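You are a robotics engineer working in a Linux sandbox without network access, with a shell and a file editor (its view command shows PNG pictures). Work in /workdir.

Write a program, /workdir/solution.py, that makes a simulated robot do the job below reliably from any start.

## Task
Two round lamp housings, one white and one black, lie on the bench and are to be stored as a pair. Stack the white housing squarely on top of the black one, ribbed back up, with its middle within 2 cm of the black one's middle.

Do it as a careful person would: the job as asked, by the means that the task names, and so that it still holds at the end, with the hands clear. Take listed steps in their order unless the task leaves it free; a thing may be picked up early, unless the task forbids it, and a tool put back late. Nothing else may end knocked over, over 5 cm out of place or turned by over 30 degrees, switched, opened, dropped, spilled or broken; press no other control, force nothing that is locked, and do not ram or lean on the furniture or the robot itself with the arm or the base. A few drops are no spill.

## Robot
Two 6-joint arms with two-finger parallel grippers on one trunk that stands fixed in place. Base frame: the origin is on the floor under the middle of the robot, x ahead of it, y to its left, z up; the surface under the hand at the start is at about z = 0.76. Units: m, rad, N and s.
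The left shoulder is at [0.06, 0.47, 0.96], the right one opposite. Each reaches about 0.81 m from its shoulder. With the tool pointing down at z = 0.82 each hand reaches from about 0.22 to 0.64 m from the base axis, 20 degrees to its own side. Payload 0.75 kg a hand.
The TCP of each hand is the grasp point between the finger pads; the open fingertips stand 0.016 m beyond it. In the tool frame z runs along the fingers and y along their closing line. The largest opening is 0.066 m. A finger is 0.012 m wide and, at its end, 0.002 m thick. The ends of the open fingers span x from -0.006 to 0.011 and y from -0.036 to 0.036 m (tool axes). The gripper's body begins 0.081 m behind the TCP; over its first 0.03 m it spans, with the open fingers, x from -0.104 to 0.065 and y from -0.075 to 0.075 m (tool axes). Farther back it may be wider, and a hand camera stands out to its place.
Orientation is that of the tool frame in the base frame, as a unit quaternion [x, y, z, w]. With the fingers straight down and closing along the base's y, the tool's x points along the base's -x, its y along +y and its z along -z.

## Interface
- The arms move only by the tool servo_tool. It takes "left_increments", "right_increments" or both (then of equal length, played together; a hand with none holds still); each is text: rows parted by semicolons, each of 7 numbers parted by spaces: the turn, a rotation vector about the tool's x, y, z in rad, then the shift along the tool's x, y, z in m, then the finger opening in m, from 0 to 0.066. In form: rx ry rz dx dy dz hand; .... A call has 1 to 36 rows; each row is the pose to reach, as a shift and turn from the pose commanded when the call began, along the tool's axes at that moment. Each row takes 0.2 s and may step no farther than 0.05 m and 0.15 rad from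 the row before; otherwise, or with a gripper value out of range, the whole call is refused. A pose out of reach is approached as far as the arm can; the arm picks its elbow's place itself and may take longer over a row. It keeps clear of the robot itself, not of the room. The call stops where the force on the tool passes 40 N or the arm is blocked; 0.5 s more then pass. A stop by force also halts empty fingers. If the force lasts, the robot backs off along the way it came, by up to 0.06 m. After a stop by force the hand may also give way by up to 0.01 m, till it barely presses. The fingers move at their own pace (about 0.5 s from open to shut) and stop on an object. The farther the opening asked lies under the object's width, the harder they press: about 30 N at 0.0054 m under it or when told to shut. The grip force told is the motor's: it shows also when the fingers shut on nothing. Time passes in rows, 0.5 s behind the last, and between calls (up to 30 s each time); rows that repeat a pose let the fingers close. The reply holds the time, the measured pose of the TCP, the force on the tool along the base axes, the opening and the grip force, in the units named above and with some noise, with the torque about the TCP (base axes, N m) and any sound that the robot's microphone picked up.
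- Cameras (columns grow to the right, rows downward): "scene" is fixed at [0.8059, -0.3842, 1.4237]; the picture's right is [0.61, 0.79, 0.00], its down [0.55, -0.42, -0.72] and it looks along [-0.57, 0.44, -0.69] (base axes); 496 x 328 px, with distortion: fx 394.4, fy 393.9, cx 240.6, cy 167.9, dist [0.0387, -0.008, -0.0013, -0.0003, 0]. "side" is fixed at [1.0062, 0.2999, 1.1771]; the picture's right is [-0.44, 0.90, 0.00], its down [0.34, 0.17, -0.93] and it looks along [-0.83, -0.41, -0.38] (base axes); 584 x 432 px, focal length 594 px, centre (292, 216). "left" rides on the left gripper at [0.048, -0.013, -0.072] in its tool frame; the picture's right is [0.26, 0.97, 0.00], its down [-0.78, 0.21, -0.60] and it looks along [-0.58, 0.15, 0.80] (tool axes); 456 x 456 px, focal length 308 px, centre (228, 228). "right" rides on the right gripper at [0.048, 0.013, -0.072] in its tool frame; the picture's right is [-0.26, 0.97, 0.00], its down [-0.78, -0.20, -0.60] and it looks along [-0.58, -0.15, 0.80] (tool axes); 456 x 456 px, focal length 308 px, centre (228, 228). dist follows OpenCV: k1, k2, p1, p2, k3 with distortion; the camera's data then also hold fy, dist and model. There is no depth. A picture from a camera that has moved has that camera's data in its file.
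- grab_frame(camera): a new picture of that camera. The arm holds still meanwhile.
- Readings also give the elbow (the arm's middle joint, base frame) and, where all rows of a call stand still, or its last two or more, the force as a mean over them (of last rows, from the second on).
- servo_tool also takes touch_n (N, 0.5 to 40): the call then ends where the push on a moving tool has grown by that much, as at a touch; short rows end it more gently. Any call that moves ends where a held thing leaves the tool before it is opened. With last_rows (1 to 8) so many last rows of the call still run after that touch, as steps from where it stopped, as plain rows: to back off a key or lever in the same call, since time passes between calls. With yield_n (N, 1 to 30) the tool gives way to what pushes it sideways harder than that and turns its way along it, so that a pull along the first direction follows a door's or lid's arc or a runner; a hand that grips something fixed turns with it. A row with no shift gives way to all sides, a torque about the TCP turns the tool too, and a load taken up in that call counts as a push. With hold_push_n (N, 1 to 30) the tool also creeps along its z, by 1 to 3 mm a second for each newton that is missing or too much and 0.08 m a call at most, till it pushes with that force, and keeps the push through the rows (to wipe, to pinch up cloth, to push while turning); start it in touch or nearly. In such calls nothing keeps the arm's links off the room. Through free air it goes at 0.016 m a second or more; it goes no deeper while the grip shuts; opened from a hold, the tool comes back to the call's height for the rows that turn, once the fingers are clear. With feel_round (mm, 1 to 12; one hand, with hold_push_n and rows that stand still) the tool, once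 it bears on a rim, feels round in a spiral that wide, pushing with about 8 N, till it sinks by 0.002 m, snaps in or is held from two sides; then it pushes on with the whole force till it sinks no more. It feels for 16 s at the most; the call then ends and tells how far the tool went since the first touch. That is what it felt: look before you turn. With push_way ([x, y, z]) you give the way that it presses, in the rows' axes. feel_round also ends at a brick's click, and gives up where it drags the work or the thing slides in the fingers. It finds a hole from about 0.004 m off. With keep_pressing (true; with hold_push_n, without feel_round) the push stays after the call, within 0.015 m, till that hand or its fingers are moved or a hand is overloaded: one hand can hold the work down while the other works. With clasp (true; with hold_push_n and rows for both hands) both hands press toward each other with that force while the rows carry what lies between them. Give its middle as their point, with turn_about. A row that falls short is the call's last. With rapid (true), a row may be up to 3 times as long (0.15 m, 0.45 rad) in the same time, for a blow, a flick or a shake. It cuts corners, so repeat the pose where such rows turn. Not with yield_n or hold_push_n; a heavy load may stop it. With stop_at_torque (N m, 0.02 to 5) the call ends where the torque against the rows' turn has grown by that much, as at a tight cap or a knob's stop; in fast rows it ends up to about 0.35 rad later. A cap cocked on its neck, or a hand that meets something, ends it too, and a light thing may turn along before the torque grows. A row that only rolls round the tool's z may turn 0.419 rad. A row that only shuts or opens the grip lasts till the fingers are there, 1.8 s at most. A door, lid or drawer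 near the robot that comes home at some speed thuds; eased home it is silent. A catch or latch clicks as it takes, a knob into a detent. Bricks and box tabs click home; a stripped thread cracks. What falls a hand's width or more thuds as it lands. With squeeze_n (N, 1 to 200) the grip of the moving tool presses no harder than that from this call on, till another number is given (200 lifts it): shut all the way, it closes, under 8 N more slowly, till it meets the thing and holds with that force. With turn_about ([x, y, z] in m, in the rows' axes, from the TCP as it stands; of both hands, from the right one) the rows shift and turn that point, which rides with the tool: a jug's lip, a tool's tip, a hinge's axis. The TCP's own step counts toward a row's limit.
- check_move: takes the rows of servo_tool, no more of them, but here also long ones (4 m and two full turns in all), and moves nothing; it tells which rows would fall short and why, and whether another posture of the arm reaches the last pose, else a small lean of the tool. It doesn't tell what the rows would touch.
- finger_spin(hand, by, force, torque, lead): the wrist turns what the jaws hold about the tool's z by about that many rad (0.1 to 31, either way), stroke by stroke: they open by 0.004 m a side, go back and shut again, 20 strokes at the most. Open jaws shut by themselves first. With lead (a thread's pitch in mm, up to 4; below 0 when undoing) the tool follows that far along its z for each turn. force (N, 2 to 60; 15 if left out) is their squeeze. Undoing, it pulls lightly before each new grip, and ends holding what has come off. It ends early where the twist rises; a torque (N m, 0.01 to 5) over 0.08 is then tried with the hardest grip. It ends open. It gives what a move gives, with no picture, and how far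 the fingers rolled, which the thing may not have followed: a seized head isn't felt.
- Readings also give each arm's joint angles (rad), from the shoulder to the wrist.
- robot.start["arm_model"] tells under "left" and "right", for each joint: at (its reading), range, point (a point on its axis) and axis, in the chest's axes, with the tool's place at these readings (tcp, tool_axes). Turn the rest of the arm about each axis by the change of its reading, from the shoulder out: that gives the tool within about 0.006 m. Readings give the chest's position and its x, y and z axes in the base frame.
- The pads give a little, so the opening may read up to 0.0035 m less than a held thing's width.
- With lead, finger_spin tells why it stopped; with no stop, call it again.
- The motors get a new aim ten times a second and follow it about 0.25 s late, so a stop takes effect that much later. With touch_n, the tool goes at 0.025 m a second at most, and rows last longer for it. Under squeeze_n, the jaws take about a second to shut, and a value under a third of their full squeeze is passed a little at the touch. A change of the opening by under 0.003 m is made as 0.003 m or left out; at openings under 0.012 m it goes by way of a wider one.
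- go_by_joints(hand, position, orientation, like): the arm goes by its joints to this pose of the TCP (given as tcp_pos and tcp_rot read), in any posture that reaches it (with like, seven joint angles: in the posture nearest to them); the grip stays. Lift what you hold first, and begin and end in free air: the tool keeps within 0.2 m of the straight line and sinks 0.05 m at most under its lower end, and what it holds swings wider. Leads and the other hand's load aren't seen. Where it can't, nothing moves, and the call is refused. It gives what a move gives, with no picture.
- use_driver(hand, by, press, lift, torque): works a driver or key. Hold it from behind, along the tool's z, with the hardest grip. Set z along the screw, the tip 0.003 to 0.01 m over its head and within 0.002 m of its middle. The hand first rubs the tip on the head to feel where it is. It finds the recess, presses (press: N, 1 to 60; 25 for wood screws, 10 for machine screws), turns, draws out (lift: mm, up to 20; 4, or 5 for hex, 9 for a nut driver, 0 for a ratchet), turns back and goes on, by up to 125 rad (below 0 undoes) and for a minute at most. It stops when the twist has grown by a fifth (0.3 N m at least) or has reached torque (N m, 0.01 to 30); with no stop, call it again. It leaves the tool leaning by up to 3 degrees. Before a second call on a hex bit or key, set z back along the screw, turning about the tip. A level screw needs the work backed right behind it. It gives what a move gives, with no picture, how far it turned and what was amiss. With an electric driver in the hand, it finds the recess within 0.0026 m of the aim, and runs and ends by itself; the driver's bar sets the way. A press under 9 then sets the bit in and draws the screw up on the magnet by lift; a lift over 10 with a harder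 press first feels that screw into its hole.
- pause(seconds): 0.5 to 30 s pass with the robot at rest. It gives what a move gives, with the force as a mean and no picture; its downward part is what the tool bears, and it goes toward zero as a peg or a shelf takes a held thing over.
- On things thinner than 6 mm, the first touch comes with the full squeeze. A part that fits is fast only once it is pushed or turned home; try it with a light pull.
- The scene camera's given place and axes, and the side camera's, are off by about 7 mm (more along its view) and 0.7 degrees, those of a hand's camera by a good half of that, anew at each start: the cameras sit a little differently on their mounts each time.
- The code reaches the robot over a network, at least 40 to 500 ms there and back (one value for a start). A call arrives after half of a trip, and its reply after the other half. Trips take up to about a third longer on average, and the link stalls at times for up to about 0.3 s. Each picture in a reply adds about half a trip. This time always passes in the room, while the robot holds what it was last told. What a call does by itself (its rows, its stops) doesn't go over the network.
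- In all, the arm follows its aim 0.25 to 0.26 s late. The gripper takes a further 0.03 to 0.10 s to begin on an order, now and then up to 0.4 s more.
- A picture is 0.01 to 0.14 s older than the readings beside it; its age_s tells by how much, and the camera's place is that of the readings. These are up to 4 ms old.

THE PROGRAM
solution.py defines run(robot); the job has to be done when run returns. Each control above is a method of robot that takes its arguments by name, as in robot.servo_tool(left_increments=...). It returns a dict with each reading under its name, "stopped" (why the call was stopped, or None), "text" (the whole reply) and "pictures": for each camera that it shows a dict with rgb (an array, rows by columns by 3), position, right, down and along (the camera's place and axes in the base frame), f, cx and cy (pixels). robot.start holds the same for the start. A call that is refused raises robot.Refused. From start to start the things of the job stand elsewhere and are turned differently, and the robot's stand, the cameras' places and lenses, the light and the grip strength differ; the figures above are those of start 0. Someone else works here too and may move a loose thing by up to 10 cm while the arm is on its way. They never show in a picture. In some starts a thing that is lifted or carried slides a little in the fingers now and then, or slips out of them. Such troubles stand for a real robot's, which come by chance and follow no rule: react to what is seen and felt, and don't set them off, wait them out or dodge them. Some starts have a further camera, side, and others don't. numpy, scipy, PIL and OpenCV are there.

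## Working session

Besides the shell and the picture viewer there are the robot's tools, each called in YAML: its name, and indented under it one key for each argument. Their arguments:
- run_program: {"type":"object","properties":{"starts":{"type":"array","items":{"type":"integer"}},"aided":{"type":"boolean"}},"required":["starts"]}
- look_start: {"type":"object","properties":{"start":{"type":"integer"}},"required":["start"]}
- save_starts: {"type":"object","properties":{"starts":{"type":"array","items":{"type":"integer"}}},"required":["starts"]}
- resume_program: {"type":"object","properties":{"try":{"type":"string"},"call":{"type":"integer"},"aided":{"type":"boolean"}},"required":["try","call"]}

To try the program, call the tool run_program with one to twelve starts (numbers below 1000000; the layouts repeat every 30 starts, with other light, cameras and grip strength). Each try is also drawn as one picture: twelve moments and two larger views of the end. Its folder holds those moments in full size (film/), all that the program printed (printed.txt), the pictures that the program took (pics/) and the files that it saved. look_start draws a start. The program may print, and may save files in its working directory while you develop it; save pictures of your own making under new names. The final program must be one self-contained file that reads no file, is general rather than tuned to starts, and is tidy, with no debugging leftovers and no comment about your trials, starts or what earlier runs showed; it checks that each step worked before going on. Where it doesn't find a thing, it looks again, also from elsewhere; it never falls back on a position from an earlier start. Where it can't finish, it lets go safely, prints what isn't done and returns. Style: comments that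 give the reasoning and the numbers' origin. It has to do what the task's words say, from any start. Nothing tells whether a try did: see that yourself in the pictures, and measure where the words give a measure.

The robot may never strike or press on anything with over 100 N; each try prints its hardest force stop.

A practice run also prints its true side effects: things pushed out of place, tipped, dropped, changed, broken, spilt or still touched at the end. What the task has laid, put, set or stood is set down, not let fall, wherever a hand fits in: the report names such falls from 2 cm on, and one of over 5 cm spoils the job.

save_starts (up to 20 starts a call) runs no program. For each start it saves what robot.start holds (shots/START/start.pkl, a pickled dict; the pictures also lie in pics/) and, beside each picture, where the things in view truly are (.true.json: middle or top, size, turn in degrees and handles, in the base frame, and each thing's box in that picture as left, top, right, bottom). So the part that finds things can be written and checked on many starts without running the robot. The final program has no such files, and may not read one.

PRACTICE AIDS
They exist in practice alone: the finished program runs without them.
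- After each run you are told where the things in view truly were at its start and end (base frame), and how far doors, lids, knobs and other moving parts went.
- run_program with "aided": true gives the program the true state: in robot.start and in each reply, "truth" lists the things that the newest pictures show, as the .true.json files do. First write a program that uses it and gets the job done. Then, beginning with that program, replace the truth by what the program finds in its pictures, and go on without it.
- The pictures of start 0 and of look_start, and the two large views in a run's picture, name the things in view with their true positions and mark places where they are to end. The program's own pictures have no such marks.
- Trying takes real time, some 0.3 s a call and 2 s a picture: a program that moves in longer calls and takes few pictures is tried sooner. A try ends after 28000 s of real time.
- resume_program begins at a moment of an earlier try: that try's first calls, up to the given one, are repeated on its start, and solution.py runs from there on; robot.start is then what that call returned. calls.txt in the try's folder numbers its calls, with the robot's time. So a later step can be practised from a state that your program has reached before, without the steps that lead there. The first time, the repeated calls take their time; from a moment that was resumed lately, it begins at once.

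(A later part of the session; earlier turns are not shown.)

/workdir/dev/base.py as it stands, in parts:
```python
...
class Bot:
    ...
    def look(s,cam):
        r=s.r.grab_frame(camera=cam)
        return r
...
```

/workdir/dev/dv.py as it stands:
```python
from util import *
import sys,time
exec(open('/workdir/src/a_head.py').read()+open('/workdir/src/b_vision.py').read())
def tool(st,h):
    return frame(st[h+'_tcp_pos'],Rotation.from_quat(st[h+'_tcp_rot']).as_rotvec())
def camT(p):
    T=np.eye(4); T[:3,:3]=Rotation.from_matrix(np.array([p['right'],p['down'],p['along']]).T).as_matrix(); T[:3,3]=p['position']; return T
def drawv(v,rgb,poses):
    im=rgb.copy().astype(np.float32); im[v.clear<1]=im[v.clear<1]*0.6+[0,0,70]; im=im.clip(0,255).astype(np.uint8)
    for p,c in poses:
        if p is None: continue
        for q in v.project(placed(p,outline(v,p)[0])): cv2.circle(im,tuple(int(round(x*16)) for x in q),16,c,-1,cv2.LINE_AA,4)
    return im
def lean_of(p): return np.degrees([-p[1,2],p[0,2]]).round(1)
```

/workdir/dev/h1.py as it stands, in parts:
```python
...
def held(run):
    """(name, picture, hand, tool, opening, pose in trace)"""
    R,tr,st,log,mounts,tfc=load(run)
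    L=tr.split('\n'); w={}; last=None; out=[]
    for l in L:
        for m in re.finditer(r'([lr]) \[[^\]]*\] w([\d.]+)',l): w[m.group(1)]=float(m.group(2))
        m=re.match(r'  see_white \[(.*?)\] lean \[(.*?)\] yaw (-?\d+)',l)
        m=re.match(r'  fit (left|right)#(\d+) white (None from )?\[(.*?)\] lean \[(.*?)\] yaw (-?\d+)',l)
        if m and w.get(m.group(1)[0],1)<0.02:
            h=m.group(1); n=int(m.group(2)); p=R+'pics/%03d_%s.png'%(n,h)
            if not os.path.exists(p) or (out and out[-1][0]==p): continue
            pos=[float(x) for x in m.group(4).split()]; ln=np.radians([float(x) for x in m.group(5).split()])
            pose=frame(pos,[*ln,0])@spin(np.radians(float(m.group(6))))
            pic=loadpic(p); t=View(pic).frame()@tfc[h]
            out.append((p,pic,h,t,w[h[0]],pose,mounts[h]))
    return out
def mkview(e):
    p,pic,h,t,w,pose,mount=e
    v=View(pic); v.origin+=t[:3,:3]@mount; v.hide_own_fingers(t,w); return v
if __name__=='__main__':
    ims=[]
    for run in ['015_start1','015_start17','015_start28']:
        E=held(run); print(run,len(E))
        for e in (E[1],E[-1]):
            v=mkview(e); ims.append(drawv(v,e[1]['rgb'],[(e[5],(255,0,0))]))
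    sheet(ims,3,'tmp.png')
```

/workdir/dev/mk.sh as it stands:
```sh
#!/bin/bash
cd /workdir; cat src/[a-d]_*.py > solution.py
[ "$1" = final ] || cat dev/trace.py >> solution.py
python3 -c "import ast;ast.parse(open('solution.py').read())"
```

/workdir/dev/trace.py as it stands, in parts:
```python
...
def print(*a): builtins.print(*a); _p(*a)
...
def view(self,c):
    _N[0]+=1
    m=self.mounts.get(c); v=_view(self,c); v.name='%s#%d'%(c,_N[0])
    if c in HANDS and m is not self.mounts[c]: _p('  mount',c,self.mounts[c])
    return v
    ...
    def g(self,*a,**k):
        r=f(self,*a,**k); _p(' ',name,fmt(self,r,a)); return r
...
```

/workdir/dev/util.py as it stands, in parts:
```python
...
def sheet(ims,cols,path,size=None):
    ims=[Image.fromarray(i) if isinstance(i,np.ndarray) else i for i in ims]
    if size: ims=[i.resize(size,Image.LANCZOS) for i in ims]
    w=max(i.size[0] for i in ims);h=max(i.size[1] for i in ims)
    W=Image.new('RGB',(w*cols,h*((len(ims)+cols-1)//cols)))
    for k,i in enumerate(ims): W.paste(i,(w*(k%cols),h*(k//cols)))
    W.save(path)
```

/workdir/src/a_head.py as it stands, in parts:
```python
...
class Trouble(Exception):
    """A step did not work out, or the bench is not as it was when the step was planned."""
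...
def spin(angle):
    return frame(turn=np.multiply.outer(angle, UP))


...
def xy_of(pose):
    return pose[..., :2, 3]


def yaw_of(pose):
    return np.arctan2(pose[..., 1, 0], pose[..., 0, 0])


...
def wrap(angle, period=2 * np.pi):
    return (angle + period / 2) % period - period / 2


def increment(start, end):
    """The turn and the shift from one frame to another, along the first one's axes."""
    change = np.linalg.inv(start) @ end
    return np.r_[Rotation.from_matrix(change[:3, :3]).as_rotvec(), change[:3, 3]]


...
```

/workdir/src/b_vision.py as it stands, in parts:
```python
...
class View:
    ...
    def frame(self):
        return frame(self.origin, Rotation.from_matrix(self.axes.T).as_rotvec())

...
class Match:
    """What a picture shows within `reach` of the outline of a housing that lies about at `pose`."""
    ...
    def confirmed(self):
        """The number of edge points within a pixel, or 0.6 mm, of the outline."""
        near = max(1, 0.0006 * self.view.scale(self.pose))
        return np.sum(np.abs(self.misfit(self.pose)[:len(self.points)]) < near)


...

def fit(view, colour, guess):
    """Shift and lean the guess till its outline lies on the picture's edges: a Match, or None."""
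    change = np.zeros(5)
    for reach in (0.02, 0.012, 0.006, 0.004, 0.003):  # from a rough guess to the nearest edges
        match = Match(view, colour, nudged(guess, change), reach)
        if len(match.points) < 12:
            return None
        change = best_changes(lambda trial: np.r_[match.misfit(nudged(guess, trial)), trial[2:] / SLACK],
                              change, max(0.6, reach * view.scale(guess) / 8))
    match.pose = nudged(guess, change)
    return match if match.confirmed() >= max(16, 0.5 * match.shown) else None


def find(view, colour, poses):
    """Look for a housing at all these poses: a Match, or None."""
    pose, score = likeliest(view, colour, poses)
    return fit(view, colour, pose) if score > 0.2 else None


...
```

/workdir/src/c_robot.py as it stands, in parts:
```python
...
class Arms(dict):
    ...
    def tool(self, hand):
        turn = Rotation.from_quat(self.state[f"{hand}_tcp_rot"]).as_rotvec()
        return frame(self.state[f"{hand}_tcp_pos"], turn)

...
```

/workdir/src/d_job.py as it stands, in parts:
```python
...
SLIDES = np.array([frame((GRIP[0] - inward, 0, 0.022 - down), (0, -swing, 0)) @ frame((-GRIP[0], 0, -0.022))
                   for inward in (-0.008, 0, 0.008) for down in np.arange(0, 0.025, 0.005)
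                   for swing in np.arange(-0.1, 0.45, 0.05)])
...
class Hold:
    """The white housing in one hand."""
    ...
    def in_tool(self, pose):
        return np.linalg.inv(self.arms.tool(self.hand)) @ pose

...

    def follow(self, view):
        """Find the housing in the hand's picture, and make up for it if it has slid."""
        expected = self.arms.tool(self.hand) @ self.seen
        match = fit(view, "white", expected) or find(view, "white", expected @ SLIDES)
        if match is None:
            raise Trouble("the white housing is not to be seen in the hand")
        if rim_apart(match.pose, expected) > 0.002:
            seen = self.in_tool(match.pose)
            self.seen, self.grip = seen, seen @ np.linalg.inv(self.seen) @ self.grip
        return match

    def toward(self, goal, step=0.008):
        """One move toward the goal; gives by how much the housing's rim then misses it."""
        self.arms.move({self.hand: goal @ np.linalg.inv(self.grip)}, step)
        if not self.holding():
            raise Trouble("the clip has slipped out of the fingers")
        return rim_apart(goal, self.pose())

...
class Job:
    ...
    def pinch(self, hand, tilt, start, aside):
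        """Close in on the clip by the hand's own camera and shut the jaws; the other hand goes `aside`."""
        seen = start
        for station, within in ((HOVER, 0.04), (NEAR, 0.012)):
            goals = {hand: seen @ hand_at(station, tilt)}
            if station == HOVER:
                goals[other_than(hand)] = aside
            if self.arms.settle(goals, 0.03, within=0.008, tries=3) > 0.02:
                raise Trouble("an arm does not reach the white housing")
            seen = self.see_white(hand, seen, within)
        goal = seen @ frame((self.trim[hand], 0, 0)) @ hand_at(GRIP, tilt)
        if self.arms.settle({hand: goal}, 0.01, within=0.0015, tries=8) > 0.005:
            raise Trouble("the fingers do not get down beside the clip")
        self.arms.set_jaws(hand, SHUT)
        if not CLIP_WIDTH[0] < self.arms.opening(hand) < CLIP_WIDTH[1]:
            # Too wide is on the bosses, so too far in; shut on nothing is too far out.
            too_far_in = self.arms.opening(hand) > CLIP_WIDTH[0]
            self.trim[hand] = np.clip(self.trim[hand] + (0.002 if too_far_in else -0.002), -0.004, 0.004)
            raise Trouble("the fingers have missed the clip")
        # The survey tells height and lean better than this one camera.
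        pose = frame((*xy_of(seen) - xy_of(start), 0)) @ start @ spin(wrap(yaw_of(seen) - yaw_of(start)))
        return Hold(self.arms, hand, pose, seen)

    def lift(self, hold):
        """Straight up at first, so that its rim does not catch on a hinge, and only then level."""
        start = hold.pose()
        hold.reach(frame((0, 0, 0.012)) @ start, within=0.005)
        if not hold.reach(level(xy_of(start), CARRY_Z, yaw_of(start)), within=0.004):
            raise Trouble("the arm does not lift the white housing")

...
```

```bash
cd /workdir/dev && python3 - <<'EOF'
s=open('h1.py').read()
s=s.replace("    L=tr.split('\\n');","    pics=sorted(p for p in glob.glob(R+'pics/*.png') if '/000_' not in p); calls=[int(l.split()[0]) for l in open(R+'calls.txt') if 'grab_frame' in l]; assert len(pics)==len(calls); P=dict(zip(calls,pics))\n    L=tr.split('\\n');")
s=s.replace("p=R+'pics/%03d_%s.png'%(n,h)","p=P[n]")
s=s[:s.index("if __name__")]+'''if __name__=='__main__':
    ims=[]
    for run in sys.argv[1:]:
        E=held(run); print(run,len(E)); ref=None
        for i,e in enumerate(E):
            if i==0 or e[2]!=E[i-1][2]: g=np.linalg.inv(e[3])@e[5]; ref=None
            v=mkview(e); m=fit(v,'white',e[3]@g)
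            if m is None: print(e[0][-14:],None); continue
            s=np.linalg.inv(e[3])@m.pose
            if ref is None: ref=s
            d=increment(ref,s); print(e[0][-14:],(d[3:]*1000).round(1),np.degrees(d[:2]).round(1),m.confirmed(),m.shown,m.hole is not None)
            if i in (2,len(E)-1): ims.append(drawv(v,e[1]['rgb'],[(m.pose,(255,0,0))]))
    sheet(ims,3,'tmp.png')
'''
open('h1.py','w').write(s)
EOF
python3 h1.py 015_start1 015_start17 015_start28
```

```text
015_start1 13
s/025_left.png [ 0. -0.  0.] [-0. -0.] 28 36 False
s/030_left.png [-0.   0.2 -0.2] [ 0.2 -0. ] 27 37 False
s/032_left.png [-0.5 -0.6 -0.5] [-0.   0.2] 27 37 False
s/036_left.png [0.4 0.2 0. ] [ 0.1 -0.3] 29 36 False
s/043_left.png [ 0.4  0.1 -0.3] [ 0.2 -0.5] 31 37 False
s/046_left.png [ 0.4  0.1 -0.5] [ 0.1 -0.5] 31 37 False
s/049_left.png [ 0.4 -0.1 -0.6] [-0.3 -0.6] 31 37 False
s/054_left.png [ 0.4 -0.2 -1. ] [-0.4 -0.7] 30 36 False
s/056_left.png [ 0.4 -0.2 -0.9] [-0.2 -0.8] 30 36 False
s/060_left.png [ 0.5 -0.2 -0.9] [-0.2 -0.8] 30 37 False
s/063_left.png [ 0.4 -0.2 -1. ] [-0.2 -0.8] 29 36 False
s/075_left.png [ 0.7 -0.1 -1.2] [ 0.1 -1.1] 29 36 False
s/082_left.png [ 0.8 -0.2 -1.5] [-0.3 -1.4] 29 36 False
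015_start17 21
s/021_left.png [0. 0. 0.] [0. 0.] 41 47 False
s/024_left.png [0.1 0.  0. ] [-0.1 -0.1] 46 47 False
s/027_left.png [ 0.1  0.  -0.5] [ 0.1 -0.4] 43 47 False
s/030_left.png [ 0.1  0.  -0.5] [ 0.2 -0.4] 42 47 False
s/033_left.png [ 0.2 -0.  -0.6] [ 0.1 -0.5] 44 47 False
s/036_left.png [ 0.3  0.  -0.9] [-0.  -0.7] 43 47 False
s/038_left.png [ 0.3 -0.  -1. ] [ 0.  -0.8] 43 47 False
s/041_left.png [ 0.3 -0.  -1.1] [ 0.  -0.9] 44 47 False
s/043_left.png [ 0.2 -0.  -1. ] [ 0.1 -0.7] 44 47 False
s/046_left.png [ 0.3  0.1 -1.1] [ 0.1 -0.8] 46 47 False
s/048_left.png [ 0.4  0.  -1.4] [ 0.1 -1.1] 42 47 False
s/051_left.png [ 0.4  0.  -1.5] [ 0.1 -1.1] 43 46 False
s/053_left.png [ 0.4  0.  -1.3] [ 0. -1.] 44 46 False
s/056_left.png [ 0.5  0.  -1.5] [ 0.1 -1.2] 42 46 False
s/059_left.png [ 0.5 -0.1 -1.5] [-0.  -1.2] 44 47 False
s/063_left.png [ 0.5  0.  -1.8] [ 0.2 -1.3] 42 46 False
s/075_left.png [ 0.6 -0.1 -2.4] [ 0.1 -1.7] 43 47 False
s/083_left.png [ 0.8  0.  -2.7] [ 0.2 -2. ] 43 47 False
s/088_left.png [ 0.8  0.  -2.9] [ 0.2 -2.1] 44 47 False
s/094_left.png [ 0.8  0.1 -2.9] [ 0.4 -2.1] 43 47 False
s/105_left.png [ 0.9  0.  -3.1] [ 0.1 -2.3] 46 48 False
015_start28 17
s/024_left.png [-0. -0.  0.] [-0. -0.] 30 38 False
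s/027_left.png [ 0.1 -0.3 -0.1] [-0.5 -0.2] 29 38 False
s/030_left.png [ 0.1 -0.6 -0.3] [-0.9 -0.4] 29 37 False
s/033_left.png [ 0.3 -0.6 -0.1] [-0.8 -0.5] 30 38 False
s/036_left.png [ 0.3 -0.4 -0.3] [-0.6 -0.5] 30 38 False
s/041_left.png [ 0.2 -0.4 -0.4] [-0.4 -0.5] 28 38 False
s/045_left.png [ 0.3 -0.4 -0.4] [-0.6 -0.7] 28 38 False
/074_right.png [ 0. -0.  0.] [-0.  0.] 43 53 False
/079_right.png [0.1 0.1 0.1] [-0.1  0.1] 44 53 False
/082_right.png [ 0.2  0.1 -0.5] [-0.3 -0.4] 41 53 False
/084_right.png [ 0.2  0.  -0.7] [-0.2 -0.6] 41 52 False
/087_right.png [ 0.3  0.  -1.1] [-0.3 -0.9] 44 53 False
/089_right.png [ 0.3  0.1 -1.1] [-0.3 -0.8] 43 53 False
/094_right.png [ 0.3  0.  -1.2] [-0.4 -0.9] 42 53 False
/101_right.png [ 0.3  0.  -0.7] [-0.3 -0.5] 40 53 False
/113_right.png [ 0.3  0.1 -0.6] [-0.2 -0.4] 42 53 False
/121_right.png [ 0.4  0.1 -1.3] [-0.4 -0.9] 41 53 False
```

View /workdir/dev/tmp.png

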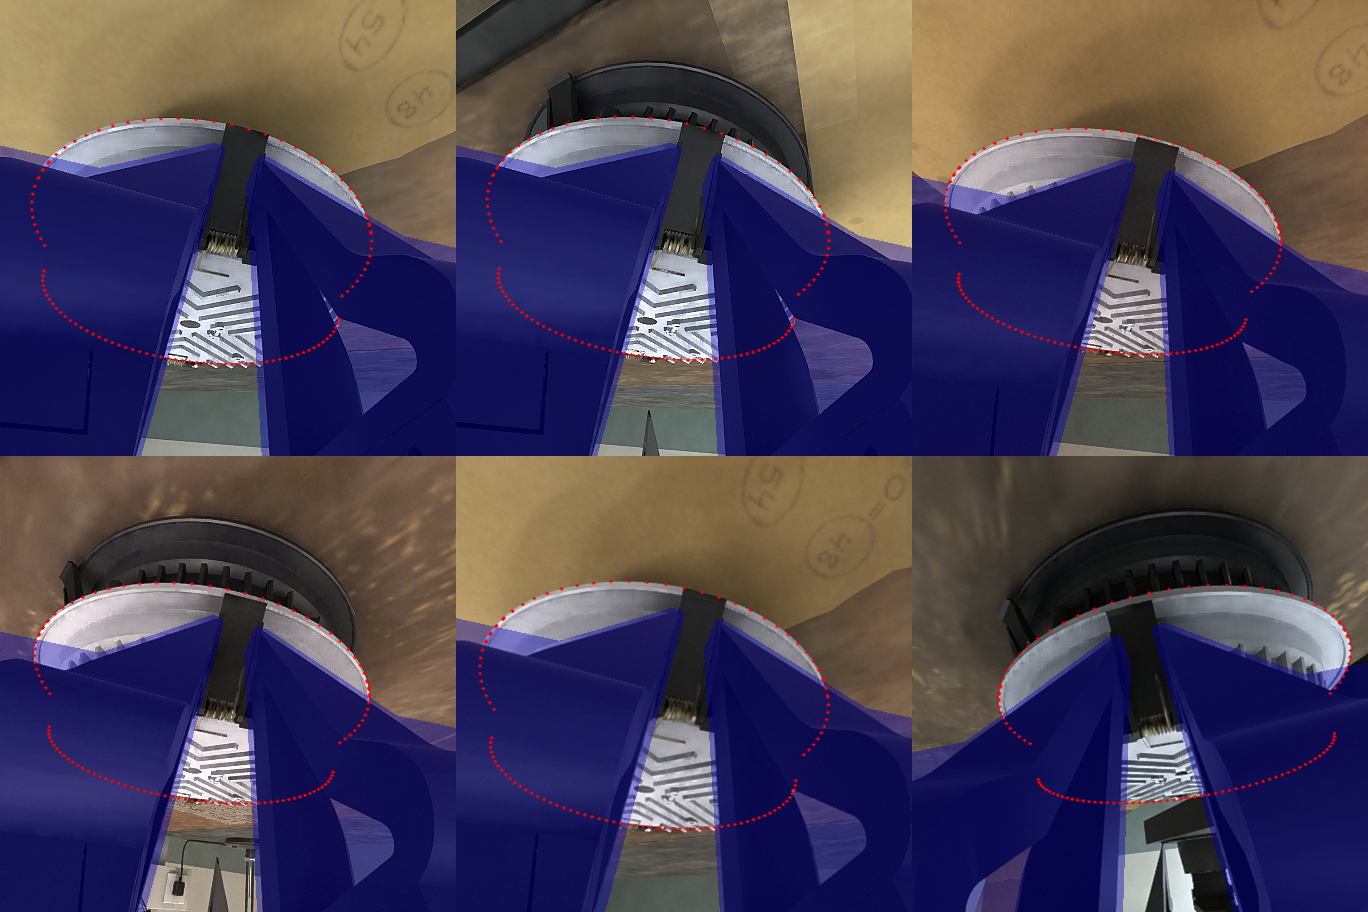

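```bash
cd /workdir && python3 - <<'EOF'
p='src/b_vision.py'
s=open(p).read()
s=s.replace('''def fit(view, colour, guess):
    """Shift and lean the guess till its outline lies on the picture's edges: a Match, or None."""
    change = np.zeros(5)
    for reach in (0.02, 0.012, 0.006, 0.004, 0.003):  # from a rough guess to the nearest edges
''','''def fit(view, colour, guess, reaches=(0.02, 0.012, 0.006, 0.004, 0.003)):
    """Shift and lean the guess till its outline lies on the picture's edges: a Match, or None."""
    change = np.zeros(5)
    for reach in reaches:  # from a rough guess to the nearest edges
''')
open(p,'w').write(s)

p='src/d_job.py'
s=open(p).read()
old=s[s.index("    def follow(self, view):"):s.index("    def toward(self, goal")]
new='''    def look(self, view):
        """The housing in the hand's own picture: a Match."""
        expected = self.arms.tool(self.hand) @ self.seen
        stayed = fit(view, "white", expected, reaches=(0.004, 0.003))
        slid = find(view, "white", expected @ SLIDES)
        if stayed is None and slid is None:
            raise Trouble("the white housing is not to be seen in the hand")
        # The fingers hide most of its outline, so a slide has to fit clearly better than none.
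        if stayed is None or (slid is not None and slid.confirmed() > 1.2 * stayed.confirmed()):
            return slid
        return stayed

    def follow(self, view):
        """Make up for what the housing has sagged or slid since the last picture; gives the Match."""
        match = self.look(view)
        seen = self.in_tool(match.pose)
        self.seen, self.grip = seen, seen @ np.linalg.inv(self.seen) @ self.grip
        return match

'''
s=s.replace(old,new)
old=s[s.index("        # The survey tells height and lean better than this one camera."):s.index("    def lift(self, hold):")]
new='''        # The survey tells height and lean better than this one camera.
        pose = frame((*xy_of(seen) - xy_of(start), 0)) @ start @ spin(wrap(yaw_of(seen) - yaw_of(start)))
        hold = Hold(self.arms, hand, pose, seen)
        hold.seen = hold.in_tool(hold.look(self.eyes.view(hand)).pose)  # slides count from here
        return hold

'''
s=s.replace(old,new)
open(p,'w').write(s)
EOF
cd dev && cat > h2.py <<'EOF'
from h1 import *
exec(open('/workdir/src/d_job.py').read().split("# (x, y, heading)")[0])
for run in sys.argv[1:]:
    E=held(run); print(run,len(E)); ref=None
    for i,e in enumerate(E):
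        if i==0 or e[2]!=E[i-1][2]: g=np.linalg.inv(e[3])@e[5]; ref=None
        v=mkview(e); t0=time.time()
        out=[]
        for m in (fit(v,'white',e[3]@g,(0.004,0.003)),find(v,'white',e[3]@g@SLIDES)):
            if m is None: out.append('None'); continue
            s=np.linalg.inv(e[3])@m.pose
            if ref is None: ref=s; g=s
            d=increment(ref,s); out.append('%s %s %d/%d'%((d[3:]*1000).round(1),np.degrees(d[:2]).round(1),m.confirmed(),m.shown))
        print(e[0][-14:],*out,'%.2f'%(time.time()-t0),sep=' | ')
EOF
python3 h2.py 015_start1 015_start28
```

```text
015_start1 13
s/025_left.png | [0. 0. 0.] [-0.  0.] 29/37 | [ 0.  -0.1 -0.1] [-0.1 -0. ] 29/37 | 0.05
s/030_left.png | [-0.  -0.2 -0.3] [-0.2 -0.1] 27/36 | [ -1.4  -0.7 -18.5] [ 0.4 -9.5] 22/38 | 0.05
s/032_left.png | [-0.1 -0.3 -0.2] [ 0.2 -0. ] 25/36 | [ -1.6  -1.4 -18.5] [-0.1 -9.2] 23/39 | 0.05
s/036_left.png | [ 0.4 -0.2 -0. ] [-0.4 -0.5] 30/37 | [ 0.5 -0.2 -0. ] [-0.3 -0.5] 29/37 | 0.05
s/043_left.png | [ 0.3 -0.2 -0.4] [-0.2 -0.5] 29/36 | [ 0.4 -0.1 -0.4] [-0.2 -0.6] 31/37 | 0.05
s/046_left.png | [ 0.3 -0.1 -0.6] [-0.1 -0.5] 29/36 | [ 0.2 -0.2 -0.7] [-0.3 -0.5] 29/37 | 0.04
s/049_left.png | [ 0.3 -0.3 -0.6] [-0.4 -0.6] 30/37 | [ 0.4 -0.3 -0.5] [-0.4 -0.5] 30/37 | 0.05
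s/054_left.png | [ 0.4 -0.5 -0.9] [-0.7 -0.9] 30/36 | [ 0.4 -0.3 -1. ] [-0.5 -0.8] 31/37 | 0.04
s/056_left.png | [ 0.5 -0.3 -0.9] [-0.4 -0.9] 30/36 | [ 0.5 -0.5 -1. ] [-0.6 -0.9] 30/36 | 0.05
s/060_left.png | [ 0.5 -0.4 -0.9] [-0.4 -0.8] 29/36 | [ 0.6 -0.5 -0.8] [-0.5 -0.9] 29/36 | 0.05
s/063_left.png | [ 0.5 -0.4 -1. ] [-0.3 -0.8] 29/36 | [ 0.5 -0.3 -1.1] [-0.4 -0.9] 29/36 | 0.05
s/075_left.png | [ 0.7 -0.4 -1.4] [-0.4 -1.2] 29/36 | [ 0.8 -0.4 -1.4] [-0.5 -1.3] 30/37 | 0.04
s/082_left.png | [ 0.7 -0.5 -1.7] [-0.5 -1.3] 29/36 | [ 0.7 -0.4 -1.6] [-0.5 -1.4] 30/37 | 0.05
015_start28 17
s/024_left.png | [0. 0. 0.] [-0.  0.] 31/37 | [ 0.1 -0.2  0. ] [-0.4 -0.2] 31/39 | 0.05
s/027_left.png | [ 0.2 -0.   0.1] [-0.1 -0.1] 29/38 | [ 0.2 -0.1  0.1] [-0.2 -0.2] 28/38 | 0.04
s/030_left.png | [ 0.1 -0.3 -0.1] [-0.4 -0.2] 28/38 | [0.3 0.2 0.3] [ 0.3 -0.1] 29/38 | 0.05
s/033_left.png | [ 0.3 -0.2  0.1] [-0.1 -0.2] 30/38 | [ 0.2 -0.5 -0. ] [-0.5 -0.3] 30/38 | 0.05
s/036_left.png | [ 0.2 -0.3 -0.2] [-0.3 -0.3] 30/38 | [ 0.2 -0.3 -0.1] [-0.3 -0.3] 31/38 | 0.04
s/041_left.png | [ 0.3 -0.2 -0.2] [-0.2 -0.4] 28/38 | [ 0.3 -0.3 -0.2] [-0.2 -0.5] 29/38 | 0.04
s/045_left.png | [ 0.4 -0.1 -0.1] [-0.  -0.5] 29/38 | [ 0.4 -0.1 -0.1] [-0.  -0.6] 29/38 | 0.05
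/074_right.png | [0. 0. 0.] [-0.  0.] 44/53 | [ 0.  0. -0.] [-0.  0.] 41/53 | 0.04
/079_right.png | [0.  0.1 0.1] [-0.2  0.1] 45/53 | [ 0.1  0.1 -0. ] [-0.1  0. ] 42/53 | 0.05
/082_right.png | [ 0.1  0.1 -0.5] [-0.3 -0.3] 43/53 | [ 0.1  0.1 -0.3] [-0.3 -0.2] 45/53 | 0.05
/084_right.png | [ 0.1  0.1 -0.6] [-0.3 -0.4] 41/53 | [ 0.2  0.1 -0.5] [-0.2 -0.3] 43/53 | 0.05
/087_right.png | [ 0.3  0.  -1.1] [-0.3 -0.8] 42/52 | [ 0.2  0.1 -1. ] [-0.3 -0.7] 45/53 | 0.04
/089_right.png | [ 0.2  0.  -1. ] [-0.4 -0.7] 44/53 | [ 0.2  0.1 -1.1] [-0.3 -0.7] 43/53 | 0.04
/094_right.png | [ 0.2  0.  -1.1] [-0.4 -0.8] 39/53 | [ 0.3  0.1 -1.1] [-0.4 -0.8] 41/53 | 0.04
/101_right.png | [ 0.2  0.1 -0.4] [-0.4 -0.2] 40/53 | [ 0.2  0.1 -0.6] [-0.3 -0.4] 40/53 | 0.04
/113_right.png | [ 0.3  0.1 -0.3] [-0.3 -0.1] 40/53 | [ 0.2  0.1 -0.3] [-0.2 -0.1] 41/53 | 0.05
/121_right.png | [ 0.4  0.1 -0.9] [-0.4 -0.6] 43/53 | [ 0.3  0.1 -1.1] [-0.4 -0.7] 41/53 | 0.04
```

```bash
cd /workdir && dev/mk.sh
```

```text
(no output)
```

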